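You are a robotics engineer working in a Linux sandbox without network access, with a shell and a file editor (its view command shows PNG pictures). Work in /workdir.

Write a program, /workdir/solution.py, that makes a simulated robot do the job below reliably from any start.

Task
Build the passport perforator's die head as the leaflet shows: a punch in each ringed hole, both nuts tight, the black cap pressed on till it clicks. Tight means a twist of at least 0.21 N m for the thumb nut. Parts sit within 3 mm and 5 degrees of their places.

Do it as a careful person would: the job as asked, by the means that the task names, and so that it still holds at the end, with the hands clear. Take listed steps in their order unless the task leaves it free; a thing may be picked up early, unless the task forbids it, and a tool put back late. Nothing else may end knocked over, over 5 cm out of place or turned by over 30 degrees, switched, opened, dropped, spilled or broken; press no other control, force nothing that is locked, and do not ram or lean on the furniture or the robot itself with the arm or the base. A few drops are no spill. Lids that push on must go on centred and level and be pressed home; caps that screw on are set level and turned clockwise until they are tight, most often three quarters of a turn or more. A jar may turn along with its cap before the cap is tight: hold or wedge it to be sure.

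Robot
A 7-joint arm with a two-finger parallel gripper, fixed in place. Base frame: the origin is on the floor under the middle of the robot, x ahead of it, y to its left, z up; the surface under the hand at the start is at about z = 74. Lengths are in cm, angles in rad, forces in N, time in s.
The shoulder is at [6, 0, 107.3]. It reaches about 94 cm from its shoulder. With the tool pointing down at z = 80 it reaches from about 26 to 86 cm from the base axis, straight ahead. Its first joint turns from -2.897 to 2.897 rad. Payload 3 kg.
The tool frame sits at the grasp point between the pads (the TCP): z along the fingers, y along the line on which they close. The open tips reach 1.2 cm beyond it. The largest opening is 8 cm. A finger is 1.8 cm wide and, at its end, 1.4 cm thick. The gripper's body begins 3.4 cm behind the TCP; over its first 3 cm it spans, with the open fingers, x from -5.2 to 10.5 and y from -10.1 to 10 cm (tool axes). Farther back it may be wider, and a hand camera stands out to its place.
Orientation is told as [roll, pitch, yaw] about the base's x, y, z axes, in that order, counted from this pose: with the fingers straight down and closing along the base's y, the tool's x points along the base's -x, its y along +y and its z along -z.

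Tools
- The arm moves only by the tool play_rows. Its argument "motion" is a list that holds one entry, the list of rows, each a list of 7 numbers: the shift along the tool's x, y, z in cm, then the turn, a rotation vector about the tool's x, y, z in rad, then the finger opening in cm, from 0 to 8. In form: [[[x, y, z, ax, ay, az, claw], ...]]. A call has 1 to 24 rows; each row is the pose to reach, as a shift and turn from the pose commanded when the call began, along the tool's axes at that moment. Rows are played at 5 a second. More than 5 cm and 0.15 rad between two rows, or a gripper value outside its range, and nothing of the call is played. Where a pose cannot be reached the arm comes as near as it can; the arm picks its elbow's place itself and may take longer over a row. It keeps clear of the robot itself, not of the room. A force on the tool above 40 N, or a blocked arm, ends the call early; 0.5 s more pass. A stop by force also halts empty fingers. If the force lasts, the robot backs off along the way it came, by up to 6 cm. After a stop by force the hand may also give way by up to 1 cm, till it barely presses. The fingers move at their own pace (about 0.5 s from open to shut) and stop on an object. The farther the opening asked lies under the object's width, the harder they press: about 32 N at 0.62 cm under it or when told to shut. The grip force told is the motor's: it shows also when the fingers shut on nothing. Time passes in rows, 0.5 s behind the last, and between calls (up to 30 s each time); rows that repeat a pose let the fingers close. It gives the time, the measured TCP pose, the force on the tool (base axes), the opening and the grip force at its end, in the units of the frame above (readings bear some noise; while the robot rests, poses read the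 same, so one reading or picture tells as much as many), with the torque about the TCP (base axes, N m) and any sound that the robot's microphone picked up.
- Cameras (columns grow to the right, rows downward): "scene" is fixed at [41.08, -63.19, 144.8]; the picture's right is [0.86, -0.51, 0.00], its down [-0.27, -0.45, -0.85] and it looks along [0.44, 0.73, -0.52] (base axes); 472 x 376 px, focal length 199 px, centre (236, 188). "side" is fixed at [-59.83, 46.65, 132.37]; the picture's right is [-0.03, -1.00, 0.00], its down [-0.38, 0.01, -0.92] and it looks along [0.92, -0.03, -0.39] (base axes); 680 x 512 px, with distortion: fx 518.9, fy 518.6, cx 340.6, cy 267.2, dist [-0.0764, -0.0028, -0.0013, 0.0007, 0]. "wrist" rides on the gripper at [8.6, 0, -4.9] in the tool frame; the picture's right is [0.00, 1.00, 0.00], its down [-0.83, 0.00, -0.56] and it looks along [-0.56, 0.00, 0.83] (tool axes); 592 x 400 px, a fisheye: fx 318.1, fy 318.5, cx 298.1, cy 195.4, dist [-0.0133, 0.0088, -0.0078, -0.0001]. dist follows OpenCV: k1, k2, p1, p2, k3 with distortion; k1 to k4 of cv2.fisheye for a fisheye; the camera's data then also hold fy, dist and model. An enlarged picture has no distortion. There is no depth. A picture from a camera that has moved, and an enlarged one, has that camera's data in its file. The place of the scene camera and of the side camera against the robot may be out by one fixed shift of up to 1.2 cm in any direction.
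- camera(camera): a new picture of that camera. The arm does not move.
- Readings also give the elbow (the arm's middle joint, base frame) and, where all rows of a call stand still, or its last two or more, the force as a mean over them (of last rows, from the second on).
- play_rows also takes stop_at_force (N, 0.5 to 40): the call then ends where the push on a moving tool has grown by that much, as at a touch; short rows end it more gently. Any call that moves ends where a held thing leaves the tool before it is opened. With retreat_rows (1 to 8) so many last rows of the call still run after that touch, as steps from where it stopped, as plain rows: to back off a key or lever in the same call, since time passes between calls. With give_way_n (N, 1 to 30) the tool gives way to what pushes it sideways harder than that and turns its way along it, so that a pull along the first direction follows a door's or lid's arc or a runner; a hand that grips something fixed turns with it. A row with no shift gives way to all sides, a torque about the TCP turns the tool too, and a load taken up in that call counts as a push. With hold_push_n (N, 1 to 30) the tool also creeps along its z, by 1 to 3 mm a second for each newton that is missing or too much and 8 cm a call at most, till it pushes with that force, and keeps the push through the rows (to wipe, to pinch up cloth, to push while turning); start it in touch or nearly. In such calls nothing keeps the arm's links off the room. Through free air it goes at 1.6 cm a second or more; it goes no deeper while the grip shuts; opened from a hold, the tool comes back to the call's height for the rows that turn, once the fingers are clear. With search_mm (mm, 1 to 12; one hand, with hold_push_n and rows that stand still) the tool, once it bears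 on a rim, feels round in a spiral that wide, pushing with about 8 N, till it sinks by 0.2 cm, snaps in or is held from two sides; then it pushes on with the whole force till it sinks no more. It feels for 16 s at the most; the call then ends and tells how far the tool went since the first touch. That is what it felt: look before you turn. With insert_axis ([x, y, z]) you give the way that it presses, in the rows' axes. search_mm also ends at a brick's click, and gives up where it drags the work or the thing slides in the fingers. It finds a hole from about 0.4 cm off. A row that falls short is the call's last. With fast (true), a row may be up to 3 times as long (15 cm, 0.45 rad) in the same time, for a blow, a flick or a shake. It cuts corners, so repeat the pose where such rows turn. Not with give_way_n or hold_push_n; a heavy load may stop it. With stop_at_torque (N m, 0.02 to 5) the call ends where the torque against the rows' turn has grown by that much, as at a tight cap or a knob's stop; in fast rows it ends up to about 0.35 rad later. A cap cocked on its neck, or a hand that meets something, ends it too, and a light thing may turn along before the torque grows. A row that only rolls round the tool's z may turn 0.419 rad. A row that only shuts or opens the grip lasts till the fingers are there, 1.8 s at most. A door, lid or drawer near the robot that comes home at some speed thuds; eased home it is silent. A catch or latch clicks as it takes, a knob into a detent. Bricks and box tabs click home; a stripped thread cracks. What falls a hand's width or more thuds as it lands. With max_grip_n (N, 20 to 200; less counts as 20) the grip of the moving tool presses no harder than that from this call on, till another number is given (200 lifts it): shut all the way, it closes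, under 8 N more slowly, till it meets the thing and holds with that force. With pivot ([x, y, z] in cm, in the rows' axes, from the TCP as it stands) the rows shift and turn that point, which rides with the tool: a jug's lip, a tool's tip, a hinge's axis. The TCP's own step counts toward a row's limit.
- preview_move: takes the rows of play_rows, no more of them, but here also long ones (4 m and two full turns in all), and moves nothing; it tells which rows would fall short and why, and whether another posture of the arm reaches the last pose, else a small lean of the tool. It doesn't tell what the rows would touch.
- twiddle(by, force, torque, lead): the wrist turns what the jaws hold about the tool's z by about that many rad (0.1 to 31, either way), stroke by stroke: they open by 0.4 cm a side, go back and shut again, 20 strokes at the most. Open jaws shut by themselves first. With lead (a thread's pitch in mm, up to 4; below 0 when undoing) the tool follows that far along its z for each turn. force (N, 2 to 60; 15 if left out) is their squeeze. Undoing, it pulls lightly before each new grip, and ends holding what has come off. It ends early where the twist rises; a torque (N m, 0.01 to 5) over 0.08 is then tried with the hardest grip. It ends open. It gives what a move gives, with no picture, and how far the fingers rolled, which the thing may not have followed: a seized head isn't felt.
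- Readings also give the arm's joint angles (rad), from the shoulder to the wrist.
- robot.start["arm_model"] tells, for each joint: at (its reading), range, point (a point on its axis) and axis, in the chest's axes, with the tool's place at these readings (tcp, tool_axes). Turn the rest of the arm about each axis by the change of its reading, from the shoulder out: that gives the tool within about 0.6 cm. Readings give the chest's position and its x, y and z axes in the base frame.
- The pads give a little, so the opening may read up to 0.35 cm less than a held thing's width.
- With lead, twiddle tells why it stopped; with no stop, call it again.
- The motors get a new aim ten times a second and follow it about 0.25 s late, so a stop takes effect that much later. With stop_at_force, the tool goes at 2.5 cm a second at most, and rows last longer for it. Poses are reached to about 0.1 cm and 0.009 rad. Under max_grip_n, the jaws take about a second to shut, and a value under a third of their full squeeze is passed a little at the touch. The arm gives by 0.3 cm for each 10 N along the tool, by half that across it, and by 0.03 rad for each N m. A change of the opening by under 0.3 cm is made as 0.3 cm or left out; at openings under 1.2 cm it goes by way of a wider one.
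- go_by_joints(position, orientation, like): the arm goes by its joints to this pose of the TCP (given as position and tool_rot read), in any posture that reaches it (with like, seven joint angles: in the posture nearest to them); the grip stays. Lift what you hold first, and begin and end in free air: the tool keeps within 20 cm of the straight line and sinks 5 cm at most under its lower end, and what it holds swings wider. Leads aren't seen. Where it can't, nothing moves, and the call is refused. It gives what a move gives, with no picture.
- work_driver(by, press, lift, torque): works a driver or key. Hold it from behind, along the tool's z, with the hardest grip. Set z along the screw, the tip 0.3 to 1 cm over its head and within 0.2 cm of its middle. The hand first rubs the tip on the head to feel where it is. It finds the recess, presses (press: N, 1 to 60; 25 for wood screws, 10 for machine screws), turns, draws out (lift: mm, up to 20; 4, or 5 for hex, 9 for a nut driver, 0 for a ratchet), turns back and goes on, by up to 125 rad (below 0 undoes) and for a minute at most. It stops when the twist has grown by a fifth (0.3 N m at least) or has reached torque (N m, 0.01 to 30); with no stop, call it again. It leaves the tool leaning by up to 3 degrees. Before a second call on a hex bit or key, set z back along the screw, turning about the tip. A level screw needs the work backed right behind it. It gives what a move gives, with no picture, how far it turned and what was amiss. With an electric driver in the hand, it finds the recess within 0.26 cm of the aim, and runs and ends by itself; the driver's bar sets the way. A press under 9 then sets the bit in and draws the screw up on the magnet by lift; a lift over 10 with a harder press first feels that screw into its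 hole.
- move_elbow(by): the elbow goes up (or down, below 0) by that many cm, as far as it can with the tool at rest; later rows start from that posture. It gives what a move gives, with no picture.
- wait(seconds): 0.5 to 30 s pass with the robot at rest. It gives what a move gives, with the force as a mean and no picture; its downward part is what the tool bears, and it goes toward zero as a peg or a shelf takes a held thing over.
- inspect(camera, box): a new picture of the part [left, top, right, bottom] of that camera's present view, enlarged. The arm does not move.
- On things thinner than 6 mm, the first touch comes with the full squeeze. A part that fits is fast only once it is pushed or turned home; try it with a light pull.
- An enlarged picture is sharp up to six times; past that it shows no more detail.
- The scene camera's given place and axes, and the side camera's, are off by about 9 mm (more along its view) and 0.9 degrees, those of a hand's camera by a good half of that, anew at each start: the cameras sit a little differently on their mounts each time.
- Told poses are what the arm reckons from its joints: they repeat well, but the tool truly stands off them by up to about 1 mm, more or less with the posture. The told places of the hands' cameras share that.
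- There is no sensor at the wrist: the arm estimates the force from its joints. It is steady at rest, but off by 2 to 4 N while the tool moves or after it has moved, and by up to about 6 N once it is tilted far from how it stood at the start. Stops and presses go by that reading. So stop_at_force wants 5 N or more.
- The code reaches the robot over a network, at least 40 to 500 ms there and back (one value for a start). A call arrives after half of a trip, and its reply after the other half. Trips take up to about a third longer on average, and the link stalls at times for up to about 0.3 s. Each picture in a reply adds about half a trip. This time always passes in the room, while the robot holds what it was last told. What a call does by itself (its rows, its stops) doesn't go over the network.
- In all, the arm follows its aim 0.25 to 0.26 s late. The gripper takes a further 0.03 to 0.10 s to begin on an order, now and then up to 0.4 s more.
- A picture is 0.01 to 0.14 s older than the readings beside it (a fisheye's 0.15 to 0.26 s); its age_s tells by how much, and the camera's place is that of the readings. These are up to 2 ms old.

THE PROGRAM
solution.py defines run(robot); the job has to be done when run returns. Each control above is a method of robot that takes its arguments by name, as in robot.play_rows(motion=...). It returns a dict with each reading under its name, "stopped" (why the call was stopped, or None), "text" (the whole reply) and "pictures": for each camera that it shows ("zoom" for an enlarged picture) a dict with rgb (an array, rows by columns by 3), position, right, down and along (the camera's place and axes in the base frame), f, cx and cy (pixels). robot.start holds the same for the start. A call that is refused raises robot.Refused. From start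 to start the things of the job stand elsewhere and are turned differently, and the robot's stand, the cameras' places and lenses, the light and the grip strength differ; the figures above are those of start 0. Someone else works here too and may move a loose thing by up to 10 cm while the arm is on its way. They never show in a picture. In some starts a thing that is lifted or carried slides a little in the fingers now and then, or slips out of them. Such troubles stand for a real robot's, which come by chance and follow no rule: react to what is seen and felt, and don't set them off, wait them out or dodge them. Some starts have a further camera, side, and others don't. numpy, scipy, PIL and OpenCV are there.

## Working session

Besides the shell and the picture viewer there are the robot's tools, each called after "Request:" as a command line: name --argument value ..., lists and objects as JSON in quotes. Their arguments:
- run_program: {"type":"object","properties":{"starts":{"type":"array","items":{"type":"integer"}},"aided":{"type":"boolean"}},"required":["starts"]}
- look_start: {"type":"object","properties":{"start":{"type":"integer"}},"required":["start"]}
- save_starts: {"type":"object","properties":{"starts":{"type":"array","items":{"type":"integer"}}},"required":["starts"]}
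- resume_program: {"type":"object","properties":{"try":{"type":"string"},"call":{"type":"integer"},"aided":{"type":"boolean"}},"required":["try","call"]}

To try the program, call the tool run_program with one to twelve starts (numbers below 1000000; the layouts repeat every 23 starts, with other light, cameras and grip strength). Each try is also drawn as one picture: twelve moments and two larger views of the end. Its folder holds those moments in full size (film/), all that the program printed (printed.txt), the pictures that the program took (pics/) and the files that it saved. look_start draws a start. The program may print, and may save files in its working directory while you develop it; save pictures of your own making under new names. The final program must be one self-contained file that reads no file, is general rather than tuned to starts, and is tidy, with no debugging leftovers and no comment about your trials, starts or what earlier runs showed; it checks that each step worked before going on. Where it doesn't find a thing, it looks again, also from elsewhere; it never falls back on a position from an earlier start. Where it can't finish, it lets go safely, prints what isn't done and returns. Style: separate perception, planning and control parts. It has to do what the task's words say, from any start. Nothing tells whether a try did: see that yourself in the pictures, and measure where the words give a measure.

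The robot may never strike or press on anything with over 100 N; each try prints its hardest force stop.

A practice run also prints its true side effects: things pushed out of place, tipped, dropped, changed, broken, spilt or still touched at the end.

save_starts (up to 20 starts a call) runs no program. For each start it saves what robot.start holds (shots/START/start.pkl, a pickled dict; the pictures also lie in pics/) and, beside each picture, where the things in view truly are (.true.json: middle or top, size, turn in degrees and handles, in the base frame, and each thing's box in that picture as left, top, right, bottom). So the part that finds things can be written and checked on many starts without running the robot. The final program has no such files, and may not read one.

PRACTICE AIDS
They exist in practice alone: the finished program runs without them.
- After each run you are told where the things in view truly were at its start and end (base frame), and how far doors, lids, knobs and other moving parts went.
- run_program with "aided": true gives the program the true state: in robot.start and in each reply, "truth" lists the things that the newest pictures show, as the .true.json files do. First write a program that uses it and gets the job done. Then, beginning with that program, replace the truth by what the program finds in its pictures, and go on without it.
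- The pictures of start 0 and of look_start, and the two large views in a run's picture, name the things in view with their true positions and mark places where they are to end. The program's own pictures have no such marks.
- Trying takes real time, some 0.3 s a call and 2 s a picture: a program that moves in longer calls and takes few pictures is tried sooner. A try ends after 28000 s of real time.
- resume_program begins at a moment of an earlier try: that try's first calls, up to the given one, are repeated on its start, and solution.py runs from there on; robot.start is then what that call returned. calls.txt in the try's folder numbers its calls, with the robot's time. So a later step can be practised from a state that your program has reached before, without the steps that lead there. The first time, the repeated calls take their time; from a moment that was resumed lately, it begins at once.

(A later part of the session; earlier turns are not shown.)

```bash
cd /workdir && cat src/00_head.py src/10_geometry.py src/20_parts.py
```

```text
"""Builds the passport perforator's die head.

Perception fits models of the parts to the wrist camera's pictures, planning finds grasps and
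paths that keep clear of the other things, and control carries the leaflet's steps out and
checks each of them.
"""
import copy
import itertools
from collections import Counter
from dataclasses import dataclass
from functools import partial

import cv2
import numpy as np
from scipy.linalg import block_diag
from scipy.ndimage import gaussian_filter1d, maximum_filter
from scipy.optimize import least_squares
from scipy.spatial import ConvexHull, cKDTree
from scipy.spatial.transform import Rotation

# =====================================================================================
# Geometry (cm, rad)
# =====================================================================================

UP = np.array([0.0, 0.0, 1.0])
FINGERS_DOWN = np.diag([-1.0, 1.0, -1.0])


def turn(vector):
    """The rotation matrix of a rotation vector."""
    return cv2.Rodrigues(np.asarray(vector, float))[0]


def turn_vector(matrix):
    return Rotation.from_matrix(matrix).as_rotvec()


def unit(vectors):
    return vectors / (np.linalg.norm(vectors, axis=-1, keepdims=True) + 1e-12)


def wrap(angle, middle=0.0, period=2 * np.pi):
    return (angle - middle + period / 2) % period - period / 2 + middle


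class Pose:
    """A rigid transform; calling it maps points."""

    def __init__(self, p=(0, 0, 0), R=None):
        self.p = np.array(p, float)
        self.R = np.eye(3) if R is None else np.array(R, float)

    @classmethod
    def of(cls, vector):
        """From a shift and a rotation vector."""
        return cls(vector[:3], turn(vector[3:6]))

    @classmethod
    def level(cls, x, y, z, yaw=0.0):
        return cls((x, y, z), turn(yaw * UP))

    def __matmul__(self, other):
        return Pose(self(other.p), self.R @ other.R)

    def __call__(self, points):
        return np.asarray(points) @ self.R.T + self.p

    def inverse(self):
        return Pose(-self.R.T @ self.p, self.R.T)

    def squared(self):
        """With the rounding errors taken out of its axes."""
        return Pose(self.p, Rotation.from_matrix(self.R).as_matrix())

    def shifted(self, shift):
        return Pose(self.p + shift, self.R)

    def raised(self, height):
        return self.shifted(height * UP)

    def nudged(self, vector):
        """Shifted and turned about its own origin, along the parent frame's axes."""
        return Pose(self.p + vector[:3], turn(vector[3:6]) @ self.R)

    def toward(self, other, share):
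        step = np.r_[other.p - self.p, turn_vector(other.R @ self.R.T)]
        return self.nudged(step * share)

    def distance(self, other):
        return np.linalg.norm(self.p - other.p)

    def angle(self, other):
        return np.arccos(np.clip((np.trace(self.R.T @ other.R) - 1) / 2, -1, 1))

    @property
    def yaw(self):
        return np.arctan2(self.R[1, 0], self.R[0, 0])

    @property
    def tilt(self):
        return np.arccos(np.clip(self.R[2, 2], -1, 1))


def hand_axes(yaw, pitch=0.0, roll=0.0):
    """Tool axes; at yaw 0 the camera is on the -x side, and a pitch above 0 lifts it."""
    return turn(yaw * UP) @ turn((roll, pitch, 0)) @ FINGERS_DOWN


def hand_yaw(axes):
    return np.arctan2(-axes[1, 0] - axes[0, 1], axes[1, 1] - axes[0, 0])


def hand_angles(axes):
    """Yaw, pitch and roll of tool axes: the inverse of hand_axes."""
    yaw = hand_yaw(axes)
    roll, pitch, _ = turn_vector(turn(-yaw * UP) @ axes @ FINGERS_DOWN)
    return yaw, pitch, roll
# =====================================================================================
# The parts and the hand: solids for planning, edges for seeing
# =====================================================================================

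TABLE = 74.0


def crossing(points, rays, axis, low, high):
    """Where rays enter and leave the layer between two values of one coordinate."""
    slope = np.where(abs(rays[:, axis]) < 1e-9, 1e-9, rays[:, axis])
    a, b = (low - points[:, axis]) / slope, (high - points[:, axis]) / slope
    return np.minimum(a, b), np.maximum(a, b)


class Box:
    """A solid with faces along the axes."""

    def __init__(self, xs, ys, zs):
        self.low, self.high = np.sort([xs, ys, zs], axis=1).T.astype(float)

    def grown(self, margin):
        return Box(*np.c_[self.low - margin, self.high + margin])

    def corners(self):
        return np.array(list(itertools.product(*zip(self.low, self.high))))

    def surface(self, spacing):
        ticks = [np.linspace(a, b, int((b - a) / spacing) + 2) for a, b in zip(self.low, self.high)]
        grid = np.stack(np.meshgrid(*ticks), -1).reshape(-1, 3)
        return grid[((grid == self.low) | (grid == self.high)).any(1)]

    def distance(self, points):
        return np.linalg.norm(np.maximum(np.maximum(self.low - points, points - self.high), 0), axis=-1)

    def blocks(self, points, rays, margin):
        layers = np.array([crossing(points, rays, k, self.low[k] - margin, self.high[k] + margin) for k in range(3)])
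        return np.maximum(layers[:, 0].max(0), 0) < np.minimum(layers[:, 1].min(0), 1)

    def silhouette(self, eye):
        return []


class Cylinder:
    """An upright solid cylinder."""

    def __init__(self, radius, bottom, top, x=0.0, y=0.0):
        self.radius, self.bottom, self.top, self.centre = radius, bottom, top, np.array([x, y])

    def grown(self, margin):
        return Cylinder(self.radius + margin, self.bottom - margin, self.top + margin, *self.centre)

    def surface(self, spacing):
        rings = [(self.radius, z) for z in np.linspace(self.bottom, self.top, int((self.top - self.bottom) / spacing) + 2)]
        rings += [(r, z) for r in np.arange(0, self.radius, spacing) for z in (self.bottom, self.top)]
        return np.vstack([circle(r, z, *self.centre, count=int(9 * r / spacing) + 2)[0] for r, z in rings])

    def distance(self, points):
        outward = np.linalg.norm(points[..., :2] - self.centre, axis=-1) - self.radius
        upward = np.maximum(self.bottom - points[..., 2], points[..., 2] - self.top)
        return np.hypot(np.maximum(outward, 0), np.maximum(upward, 0))

    def blocks(self, points, rays, margin):
        enter, leave = crossing(points, rays, 2, self.bottom - margin, self.top + margin)
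        off, flat = points[:, :2] - self.centre, rays[:, :2]
        a, b = (flat * flat).sum(1) + 1e-12, (off * flat).sum(1)
        root = np.sqrt(np.maximum(b * b - a * ((off * off).sum(1) - (self.radius + margin) ** 2), 0))
        return np.maximum(np.maximum(enter, (-b - root) / a), 0) < np.minimum(np.minimum(leave, (root - b) / a), 1)

    def silhouette(self, eye):
        """The two lines in which the wall ends as seen from an eye, with fewer points if they are seen end-on."""
        off = eye[:2] - self.centre
        side = np.arccos(min(1, self.radius / (np.linalg.norm(off) + 1e-9)))
        spacing = max(0.16, 0.055 * abs(eye[2] - self.top) / (np.linalg.norm(off) + 1e-9))
        lines = []
        for angle in np.arctan2(off[1], off[0]) + np.array([-side, side]):
            x, y = self.centre + self.radius * np.array([np.cos(angle), np.sin(angle)])
            lines.append(line((x, y, self.bottom), (x, y, self.top), spacing))
        return lines


def circle(radius, z, x=0.0, y=0.0, count=None):
    """Points on a level circle, and its direction at each."""
    angles = np.linspace(0, 2 * np.pi, count or int(8 + 24 * radius), endpoint=False)
    cos, sin = np.cos(angles), np.sin(angles)
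    return np.c_[x + radius * cos, y + radius * sin, z + 0 * cos], np.c_[-sin, cos, 0 * cos]


def line(start, end, spacing=0.4):
    """Points on a line, and its direction at each."""
    start, span = np.array(start, float), np.subtract(end, start)
    count = int(np.linalg.norm(span) / spacing) + 1
    return start + span * (np.arange(count)[:, None] + 0.5) / count, np.tile(unit(span), (count, 1))


def rectangle(half_x, half_y, z, x=0.0, y=0.0):
    corners = [(x + i * half_x, y + j * half_y, z) for i, j in ((1, 1), (-1, 1), (-1, -1), (1, -1))]
    return [line(corners[k - 1], corners[k]) for k in range(4)]


def joined(curves):
    return np.vstack([points for points, _ in curves]), np.vstack([ways for _, ways in curves])


class Shape:
    """A kind of thing, with its origin in the middle of its underside.

    `top` are the edges that show from above, `edges` the further ones; `paint` tells how well
    colours suit it, as a number from 0 to 1.
    """

    def __init__(self, name, solids, top=(), edges=(), paint=None, spacing=0.4, count=1):
        self.name, self.solids, self.paint, self.count = name, solids, paint, count
        self.top, self.edges = list(top), list(top) + list(edges)
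        self.cloud = np.vstack([solid.surface(spacing) for solid in solids])
        self.core = np.vstack([solid.grown(-0.14).surface(spacing) for solid in solids])
        self.bounds = Box(*np.c_[self.cloud.min(0), self.cloud.max(0)])
        self.height = self.bounds.high[2]
        self.radius = np.linalg.norm(self.cloud[:, :2], axis=1).max()
        self.round = all(isinstance(solid, Cylinder) for solid in solids)

    def blocks(self, points, eye, margin):
        return np.any([solid.blocks(points, eye - points, margin) for solid in self.solids], axis=0)

    def outline(self, eye):
        """The edge points that show from an eye, and the edges' directions."""
        points, ways = joined(self.edges + [curve for solid in self.solids for curve in solid.silhouette(eye)])
        seen = ~self.blocks(points, eye, -0.012)
        return points[seen], ways[seen]


@dataclass(eq=False)
class Thing:
    shape: Shape
    pose: Pose

    @property
    def middle(self):
        return self.pose(UP * self.shape.height / 2)

    def cloud(self):
        return self.pose(self.shape.cloud)

    def reached(self, points, depth):
        """Whether any of the points lies that deep in the thing."""
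        local = self.pose.inverse()(points)
        return any(solid.grown(-depth).distance(local).min() == 0 for solid in self.shape.solids)

    def hides(self, points, eye, margin=-0.012):
        back = self.pose.inverse()
        return self.shape.blocks(back(points), back(eye), margin)


class Group:
    """Things that move as one, seen as one shape with the origin of the first."""

    name, paint, round = "stack", None, False

    def __init__(self, things):
        self.members = [Thing(thing.shape, things[0].pose.inverse() @ thing.pose) for thing in things]
        self.radius, self.height = things[0].shape.radius, things[0].shape.height

    def outline(self, eye):
        curves = [(member.pose, member.shape.outline(member.pose.inverse()(eye))) for member in self.members]
        points, ways = joined([(pose(points), ways @ pose.R.T) for pose, (points, ways) in curves])
        seen = ~np.any([member.hides(points, eye) for member in self.members], axis=0)
        return points[seen], ways[seen]


def ramp(value, low, high):
    return np.clip((value - low) / (high - low), 0, 1)


def painted(*colour, hue=0.3, gloss=0.0):
    """Tells how well colours match this one, give or take some hue; a glossy one varies more in brightness."""
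    def match(rgb):
        ratios = np.log((rgb + 8.0) / (np.array(colour, np.float32) + 8.0))
        return ramp(np.ptp(ratios, axis=-1), 2 * hue, hue) * ramp(abs(ratios.mean(-1)) - gloss, 0.8, 0.45)
    return match


TABLE_COLOUR = (200, 175, 135)
TABLE_PAINT = painted(*TABLE_COLOUR, hue=0.08, gloss=0.4)
POSTS = (-7.0, 7.0)
POST_TOP = 9.0
SHANK = 2.8
PLATE_LENGTH, PLATE_WIDTH = 16.6, 5.6
HOLES = [(2.1 * i, 1.8 * j) for i in range(-2, 3) for j in (-1, 0, 1)]
RINGED_HOLES = [(2.1 * i, 1.8 * j) for i in range(-2, 3) for j in (-1, 0, 1) if (i + j) % 2]


def plate(name, thickness, paint, top=(), edges=(), solids=()):
    half_x, half_y = PLATE_LENGTH / 2, PLATE_WIDTH / 2
    top = [*rectangle(half_x, half_y, thickness), *(circle(0.445, thickness, x) for x in POSTS), *top]
    body = Box((-half_x, half_x), (-half_y, half_y), (0, thickness))
    return Shape(name, [body, *solids], top, [*rectangle(half_x, half_y, 0), *edges], paint)


SHOE = Shape("die shoe",
             [Box((-8.97, 8.97), (-3.97, 3.97), (0, 1.8)), *(Cylinder(0.39, 1.8, 8.85, x) for x in POSTS)],
             rectangle(8.97, 3.97, 1.8),
             [*rectangle(8.97, 3.97, 0), *(circle(r, z, x) for x in POSTS for r, z in ((0.39, 1.8), (0.39, 8.85), (0.3, POST_TOP)))],
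             painted(119, 113, 105))
DIE_PLATE = plate("die plate", 0.6, painted(46, 53, 70, gloss=0.25), *([circle(0.325, z, *hole) for hole in HOLES] for z in (0.6, 0)))
HOLDER = plate("punch holder", 1.0, painted(212, 156, 60),
               [circle(0.754 if hole in RINGED_HOLES else 0.325, 1.0, *hole) for hole in HOLES],
               [circle(r, 1.0, *hole) for hole in RINGED_HOLES for r in (0.325, 0.462)])
BACKING_PLATE = plate("backing plate", 0.6, painted(82, 152, 83), edges=[circle(0.8, 0.6), circle(0.8, 1.55), circle(0.65, 1.7)],
                      solids=[Cylinder(0.8, 0.6, 1.55)])
SPRING = Shape("spring", [Cylinder(1.0, 0, 2.5)], [circle(1.0, 2.5), circle(0.45, 2.5)], [circle(1.0, 0), circle(0.45, 0)],
               painted(186, 72, 58), count=2)
PUNCH = Shape("punch", [Cylinder(0.3, 0, SHANK), Cylinder(0.64, SHANK, 3.8)], [circle(0.62, 3.8)], [circle(0.64, SHANK)],
              painted(165, 156, 144, hue=0.115, gloss=0.1), count=8)
EMPTY_HOLE = Shape("empty hole", [Box((-0.3, 0.3), (-0.3, 0.3), (-0.5, -0.1))], [circle(0.325, 0), circle(0.462, 0)])
NUT = Shape("thumb nut", [Cylinder(0.8, 0, 0.5), Cylinder(1.39, 0.5, 1.5)], [circle(1.39, 1.5), circle(0.425, 1.5)],
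            [circle(1.39, 0.5), circle(0.8, 0), circle(0.425, 0)], painted(150, 108, 36, gloss=0.45), count=2)
CAP = Shape("cap", [Cylinder(1.4, 0, 1.6), Cylinder(0.6, 1.6, 1.9)], [circle(1.4, 1.6)], [circle(1.4, 0)], painted(73, 66, 60))

BLOCK = Shape("punch block", [Box((-7.2, 7.2), (-3.6, 3.6), (0, 2.4))],
              [*rectangle(7.2, 3.6, 2.4), *(circle(0.33, 2.4, x, y) for x in (-5.4, -1.8, 1.8, 5.4) for y in (-2, 2))],
              rectangle(7.2, 3.6, 0), painted(74, 68, 64), 0.6)
REST = Shape("plate rest",
             [*(Box((x - 0.6, x + 0.6), (-12.5, 12.5), (0, 1.4)) for x in (-6.2, 6.2)),
              *(Box((-5.6, 5.6), (y - 0.8, y + 0.8), (0, 0.6)) for y in (-10.5, 10.5))],
             [*rectangle(0.6, 12.5, 1.4, -6.2), *rectangle(0.6, 12.5, 1.4, 6.2),
              *rectangle(5.6, 0.8, 0.6, 0, -10.5), *rectangle(5.6, 0.8, 0.6, 0, 10.5)])
LEAFLET_LEAN = np.radians(30)
LEAFLET = Shape("leaflet", [Box((-21, 21), (0, 0.4), (0.5, 30.5)), Box((-21, 21), (0.4, 17), (2, 11))], [],
                [line((-21, 0, 0.5), (21, 0, 0.5), 1), *(line((x, 0, 0.5), (x, 0, 24), 0.5) for x in (-21, 21))], spacing=1.2)

PLATES = (DIE_PLATE, HOLDER, BACKING_PLATE)
REVERSIBLE = (SPRING, DIE_PLATE)


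def alike(pose, shape, turns=36):
    """The poses in which a part looks the same as in this one."""
    sides = [pose] + [pose @ Pose(shape.height * UP, turn((np.pi, 0, 0)))] * (shape in REVERSIBLE)
    yaws = np.linspace(0, 2 * np.pi, turns if shape.round else 2, endpoint=False)
    return [side @ Pose.level(0, 0, 0, yaw) for side in sides for yaw in yaws]


def turned_over(pose, shape):
    """The pose of a punch or nut that is the other way up, with its wide end in the same place."""
    return pose @ Pose((shape.solids[1].bottom + shape.solids[1].top) * UP, turn((np.pi, 0, 0)))


@dataclass(eq=False)
class Seat:
    """Where a part goes on its base.

    It begins to engage `entry` over that place, may drop home from `drop` over it, and is later
    screwed down by `sink`.
    """
    shape: Shape
    base: Shape
    place: tuple
    entry: float
    drop: float
    sink: float = 0.0

    def pose(self, base):
        return base.pose @ Pose(self.place)

    def holds(self, thing, base):
        """Whether a part of the right shape sits here, on a base of the right shape."""
        def close(pose):
            x, y, z = thing.pose.p - pose.p
            askew = thing.pose.angle(pose) > (0.15 if self.shape.round else 0.02)
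            return np.hypot(x, y) < 0.3 and -0.45 - self.sink < z < 0.45 and not askew

        return thing.shape is self.shape and base.shape is self.base and any(map(close, alike(self.pose(base), self.shape)))


SEATS = [Seat(DIE_PLATE, SHOE, (0, 0, 1.8), 7.2, 1.5),
         *(Seat(SPRING, SHOE, (x, 0, 2.4), 6.6, 2.4) for x in POSTS),
         Seat(HOLDER, SHOE, (0, 0, 4.9), 4.1, 0.6),
         *(Seat(PUNCH, HOLDER, (*hole, -1.8), SHANK, 1.5) for hole in RINGED_HOLES),
         Seat(BACKING_PLATE, SHOE, (0, 0, 6.9), 2.1, 0.0),
         *(Seat(NUT, SHOE, (x, 0, 8.25), 0.75, 0.0, 0.75) for x in POSTS),
         Seat(CAP, BACKING_PLATE, (0, 0, 0.7), 1.0, 0.0)]
NICHES = SEATS + [Seat(PUNCH, HOLDER, (*hole, -1.8), SHANK, 1.5) for hole in HOLES if hole not in RINGED_HOLES]

CAMERA_PLACE = np.array([8.6, 0, -4.9])
CAMERA_AHEAD = np.array([-0.5625, 0, 0.8268])
CAMERA_SLANT = 0.597


def finger_boxes(gap):
    """The fingers in the tool's frame at an opening; the tips come first."""
    steps = [(0.9, 0.0, 1.45, -0.6, 1.2), (1.0, 0.3, 2.0, -1.4, -0.6), (1.1, 0.3, 2.8, -3.4, -1.4)]
    return [Box((-half, half), (side * (gap / 2 + inner), side * (gap / 2 + outer)), (top, bottom))
            for half, inner, outer, top, bottom in steps for side in (-1, 1)]


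def finger_fronts(gap):
    """The edges that the finger tips turn to the camera, in the tool's frame."""
    ends = [((0.1, 0.93), (0.85, 0.93)), ((0.92, -0.4), (0.92, 0.85)), ((1.415, -0.4), (1.415, 0.7))]
    edges = [line(*((0.958, side * (gap / 2 + y), z) for y, z in pair), 0.12) for pair in ends for side in (-1, 1)]
    return Shape("fingers", finger_boxes(gap)[:2], edges)


HAND_BOXES = [Box((-2.2, 2.2), (-10.2, 10.2), (-5.2, -3.4)), Box((-3.3, 3.3), (-10.4, 10.4), (-10.6, -5.2)),
              Box((-5.3, -2.2), (-3.5, 3.5), (-10.6, -4.3)), Box((7.2, 11.4), (-2.2, 2.2), (-9.2, -4.4)),
              Box((3.0, 10.0), (-2.0, 2.0), (-12.0, -7.0)), Box((-5.5, 5.5), (-5.5, 5.5), (-27.0, -10.6))]
```

```bash
cd /workdir && cat src/50_kin* src/60_arm.py; cat tmp/u6.py tmp/p7.py; cat dev/build.sh
```

```text
# =====================================================================================
# Planning
# =====================================================================================


class Kinematics:
    """What the arm can reach, and paths that keep its last joint in range."""

    ELBOW_BEND = 0.62
    JOINT_MARGIN = 0.12

    def __init__(self, start):
        model = start["arm_model"]
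        chest = Pose(start["chest position"], np.array(start["chest axes"]).T)
        self.zero = np.array(model["at"])
        self.points = chest(model["point"])
        self.axes = unit(np.array(model["axis"]) @ chest.R.T)
        tool_axes = Rotation.from_matrix(np.array(model["tool_axes"]).T).as_matrix()
        self.tool = chest @ Pose(model["tcp"], tool_axes)
        self.low, self.high = np.array(model["range"]).T + [[self.JOINT_MARGIN], [-self.JOINT_MARGIN]]
        self.low[3] = self.ELBOW_BEND
        self.mid_spin = (self.low[6] + self.high[6]) / 2

    def forward(self, joints):
        """The tool's pose, and each joint's place and axis."""
        R, shift = np.eye(3), np.zeros(3)
        points, axes = [], []
        for point, axis, angle in zip(self.points, self.axes, joints - self.zero):
            points.append(R @ point + shift)
            axes.append(R @ axis)
            R = R @ turn(axis * angle)
            shift = points[-1] - R @ point
        return Pose(shift, R) @ self.tool, np.array(points), np.array(axes)

    def solve(self, pose):
        """Joint angles that reach the pose with the elbow up, or None."""
        radius, bearing, _, spin = self.polar(pose)[:4]
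        joints = np.clip([bearing, radius / 50 - 0.8, 0, 3.6 - radius / 32, 0, 1.1, spin], self.low, self.high)
        ease = np.array([1, 1, 0.1, 1, 1, 1, 1])
        for _ in range(40):
            tool, points, axes = self.forward(joints)
            error = np.r_[(pose.p - tool.p) / 30, cv2.Rodrigues(pose.R @ tool.R.T)[0].ravel()]
            if np.linalg.norm(error) < 1e-3:
                return joints if abs(joints[2]) < 0.9 else None
            jacobian = np.vstack([np.cross(axes, tool.p - points).T / 30, axes.T])
            free = ease.copy()
            for _ in range(2):
                weighted = jacobian * free
                step = weighted.T @ np.linalg.solve(weighted @ jacobian.T + 1e-3 * np.eye(6), error)
                free[((joints <= self.low) & (step < 0)) | ((joints >= self.high) & (step > 0))] = 0
            if np.abs(step).max() < 2e-4:
                break
            joints = np.clip(joints + step * min(1, 0.4 / np.abs(step).max()), self.low, self.high)
        return None

    def bearing(self, point):
        return np.arctan2(point[1] - self.points[0, 1], point[0] - self.points[0, 0])

    def spin(self, pose):
        """About the last joint's angle."""
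        return wrap(self.bearing(pose.p) - hand_yaw(pose.R), self.mid_spin)

    def polar(self, pose):
        """Radius, bearing, height, spin, pitch and roll."""
        radius = np.linalg.norm(pose.p[:2] - self.points[0, :2])
        return np.array([radius, self.bearing(pose.p), pose.p[2], self.spin(pose), *hand_angles(pose.R)[1:]])

    def from_polar(self, radius, bearing, height, spin, pitch=0.0, roll=0.0):
        x, y = self.points[0, :2] + radius * np.array([np.cos(bearing), np.sin(bearing)])
        return Pose((x, y, height), hand_axes(bearing - spin, pitch, roll))

    def sweep(self, start, end):
        """Poses from start (left out) to end, swinging round the shoulder."""
        a, b = self.polar(start), self.polar(end)
        length = np.linalg.norm((b - a)[:3] * [1, max(a[0], b[0]), 1])
        angle = abs((b - a)[1] - (b - a)[3]) + np.linalg.norm((b - a)[4:])
        count = int(max(length / 4.0, angle / 0.135)) + 1
        return [self.from_polar(*(a + (b - a) * k / count)) for k in range(1, count + 1)]


def straight(start, end, step=2.5):
    """Poses from start (left out) to end on a line, at most a step apart."""
    count = int(max(start.distance(end) / step, start.angle(end) / 0.135)) + 1
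    return [start.toward(end, k / count) for k in range(1, count + 1)]


# =====================================================================================
# Control
# =====================================================================================


class Mishap(Exception):
    """A step didn't work; it may be tried again after a look round the place, if one is given."""

    def __init__(self, reason, place=None):
        super().__init__(reason)
        self.place = place


class Arm:
    """Moves the hand through poses given in the base frame."""

    ROWS_PER_CALL = 24

    def __init__(self, robot):
        self.robot, self.claw, self.sounds, self.load = robot, 8.0, [], None
        self.read(robot.start)
        self.aim = self.pose

    def read(self, reply):
        self.pose = Pose(reply["position"], Rotation.from_euler("xyz", reply["tool_rot"]).as_matrix() @ FINGERS_DOWN)
        self.gap, self.joints, self.stopped = reply["finger_gap"], reply["joint angles"], reply.get("stopped")
        self.short = "out of reach" in reply.get("text", "")
        self.sounds += [line for line in reply.get("text", "").splitlines() if line.startswith("heard")]

    def lost_load(self):
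        return self.load is not None and (self.gap < self.load.width / 2 or "left the tool" in (self.stopped or ""))

    def play(self, path, claw=None, **options):
        """Goes through the poses; False if the arm was stopped or fell short."""
        self.claw = self.claw if claw is None else claw
        for first in range(0, len(path), self.ROWS_PER_CALL):
            poses = path[first:first + self.ROWS_PER_CALL]
            steps = [self.aim.inverse() @ pose for pose in poses]
            rows = [np.r_[step.p, turn_vector(step.R), self.claw].tolist() for step in steps]
            self.read(self.robot.play_rows(motion=[rows], **options))
            if self.stopped or self.short:
                self.aim = self.pose
                if self.lost_load():
                    raise Mishap(f"the {self.load.thing.shape.name} slipped out of the fingers")
                return False
            self.aim = poses[-1]
        self.aim = self.aim.toward(self.pose, 0.5)
        return True

    def swing(self, pose, joints):
        """Goes by the joints to a pose in free air, in the given posture; False if there is no way."""
        angles = Rotation.from_matrix(pose.R @ FINGERS_DOWN).as_euler("xyz")
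        try:
            self.read(self.robot.go_by_joints(position=pose.p.tolist(), orientation=angles.tolist(), like=joints.tolist()))
        except self.robot.Refused:
            return False
        self.aim = self.pose
        if self.stopped:
            raise Mishap(f"the arm was stopped ({self.stopped})")
        return True

    def move(self, pose, claw=None):
        """Goes straight to a pose in free air and comes to rest there."""
        if not self.play(straight(self.aim, pose) + [pose], claw):
            raise Mishap(f"the arm was stopped ({self.stopped or 'out of reach'})")

    def feel(self, pose, step=0.4, force=7.0):
        """Goes straight toward a pose, slowly at last, till it is there or touches something; tells how far short it is."""
        near = pose.toward(self.aim, min(1, 0.45 / (pose.distance(self.aim) + 1e-6)))
        self.play(straight(self.aim, near, step) + straight(near, pose, min(step, 0.12)), stop_at_force=force)
        return self.pose.distance(pose)

    def descend(self, pose, step=0.4):
        """Feels down to a pose; False if something is in the way. As the force reading wavers, a touch has to come twice."""
        if self.feel(pose, step) < 0.3:
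            return True
        self.move(self.aim.raised(0.4))
        return self.feel(pose, step) < 0.3

    def line_up(self, pose):
        """Comes down the last bit to a pose, as exactly as the joints allow."""
        self.move(pose.raised(0.5))
        for height in (0.25, 0.1, 0.0):
            if height < 0.25 and np.linalg.norm((self.pose.p - pose.p)[:2]) < 0.04 and self.pose.angle(pose) < 0.007:
                break
            self.move(pose.raised(height))

    def wiggle(self, reach):
        """Circles ever wider under a light push, to slip off a rim."""
        start = self.aim
        path = [start.nudged(np.array([reach * s * np.cos(16 * s), reach * s * np.sin(16 * s), -0.15, 0, 0, 0.01 * np.sin(25 * s)]))
                for s in np.linspace(0.05, 1, 20)]
        self.play(path + [start.raised(-0.15)], stop_at_force=25)

    def wipe(self, shift, push):
        """Presses on what is under the fingers and goes along by the shift."""
        self.play([self.aim] * 3 + straight(self.aim, self.aim.shifted(shift), 0.25), hold_push_n=push)
        self.aim = self.pose

    def set_fingers(self, claw):
        self.play([self.aim], claw)

    def twiddle(self, **options):
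        self.read(self.robot.twiddle(**options))
        self.aim, self.claw = self.pose, self.gap


class Eye:
    """Takes views with the wrist camera."""

    def __init__(self, robot, arm):
        self.robot, self.arm = robot, arm
        self.mount = Mount(arm.pose, robot.camera(camera="wrist")["pictures"]["wrist"])

    def situation(self):
        return self.arm.pose, self.arm.gap, self.mount, self.arm.load

    def view(self):
        return View(self.robot.camera(camera="wrist")["pictures"]["wrist"], *self.situation())

    def close_up(self, centre, radius):
        """An enlarged view of a place."""
        lens = self.mount.lens
        local = (self.arm.pose @ self.mount.pose).inverse()(centre)
        half = np.clip(radius / np.linalg.norm(local) * lens.focal[0], 50, 190)
        middle = np.clip(lens.pixels(local), half, lens.size - half)
        box = [int(side) for side in (*(middle - half), *(middle + half))]
        picture = self.robot.inspect(camera="wrist", box=box)["pictures"]["zoom"]
        return View(picture, *self.situation())
"which grasps of a fallen punch clear what"
import sys; sys.path.insert(0,'/workdir/dev')
from corpus import *
from collections import Counter
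for a in sys.argv[1:]:
    run,n=a.split(':'); S=next(s for s in rec.load('/workdir/runs/'+run,'states.pkl') if s['n']==int(n) and s['kind']=='revise'); sc,V,T,m=rebuild(run,S); sc.revise(V,S['centre'],S['radius']); k=Kinematics(log(run)[0][2]); aim=Pose(*S['aim'])
    th=min([t for t in sc.loose(PUNCH) if t.pose.tilt>1],key=lambda t:np.linalg.norm(t.middle-sc.stack()[0].pose.p)); Lf=sc.all(LEAFLET)[0]; F=Pose.level(*Lf.pose.p,Lf.pose.yaw)
    print(a,'in leaflet frame',F.inverse()(th.middle),F.R.T@th.pose.R[:,2],'shoe',F.inverse()(sc.stack()[0].pose.p),'%.2f'%wrap(sc.stack()[0].pose.yaw-F.yaw,0,np.pi),'block',[F.inverse()(b.middle) for b in sc.all(BLOCK)])
    P=Planner(k,sc.others(th),aim); PL=Planner(k,[Lf],aim); PS=Planner(k,sc.others(th,Lf),aim); C=Counter(); good=[]
    spots=list(itertools.islice(P.free_spots(th.shape,sc.table,th.middle),0,40,8)); done={}
    for c,g in grasps(th,True):
        gap=g.width+1
        if hand_height(g.tool,gap)<.04: C['low']+=1; continue
        x,y=PL.clearance(g.tool,gap,1)>.06,PS.clearance(g.tool,gap,1)>.06; C[g.rough,x,y]+=1
        if x and y: good.append((c,g))
    print(C); R=Counter()
    for c,g in sorted(good,key=lambda x:x[0])[::max(1,len(good)//40)]:
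        d=P.descent_cost(g.tool,g.width+1,6); u=next((r for r,*_ in P.stowings(Load(th,g.tool.inverse()@th.pose,g.width),spots[:1])),9) if d<99 else -1
        R['r%d p%.1f'%(g.rough,hand_angles(g.tool.R)[1]),'%.1f'%u]+=1
    print(R)
"plans for the fallen parts after revise states: RUN:n (the state after call n)"
import sys; sys.path.insert(0,'/workdir/dev')
from corpus import *
for a in sys.argv[1:]:
    run,n=a.split(':'); S=next(s for s in rec.load('/workdir/runs/'+run,'states.pkl') if s['n']>=int(n) and s['kind']=='revise'); sc,V,T,m=rebuild(run,S); sc.revise(V,S['centre'],S['radius']); k=Kinematics(log(run)[0][2]); aim=Pose(*S['aim'])
    for th in [t for t in sc.things if t not in sc.seated and t.shape.paint and t.pose.tilt>.3]:
        t0=time.time(); P=Planner(k,sc.others(th),aim); spots=list(itertools.islice(P.free_spots(th.shape,sc.table,th.middle),0,40,8))
        g,c=P.grasp(th,lambda L:next((3*r for r,*_ in P.stowings(L,spots[:1])),np.inf),(),True); sh=sc.stack()[0].pose
        o=g and 'w%.1f rough%d c%.1f yaw%.2f p%.2f part in tool %s'%(g.width,g.rough,c,wrap(hand_yaw(g.tool.R)-sh.yaw),hand_angles(g.tool.R)[1],g.tool.inverse()(th.middle).round(1))
        if not g and not th.shape.round: w=P.dragging(th,sc.table); o=w and 'drag %s %s shift %s'%(sh.inverse()(w[0].p),np.round(hand_angles(w[0].R),2),sh.R.T@w[1])
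        print(a,th.shape.name,sh.inverse()(th.middle).round(1),(sh.R.T@th.pose.R[:,2]).round(1),'->',o,'%.0fs'%(time.time()-t0),flush=True)
#!/bin/bash
# build.sh [dev]  -> solution.py
cd /workdir
python - "$@" <<'PY'
import glob,sys
parts=[open(f).read().strip('\n') for f in sorted(glob.glob('src/[0-9]*.py'))]
text=parts[0]+'\n'+'\n\n\n'.join(parts[1:])+'\n'
if 'dev' in sys.argv: text+=open('dev/wrap.py').read()
compile(text,'solution.py','exec'); open('solution.py','w').write(text); print(len(text.splitlines()),'lines')
PY
```

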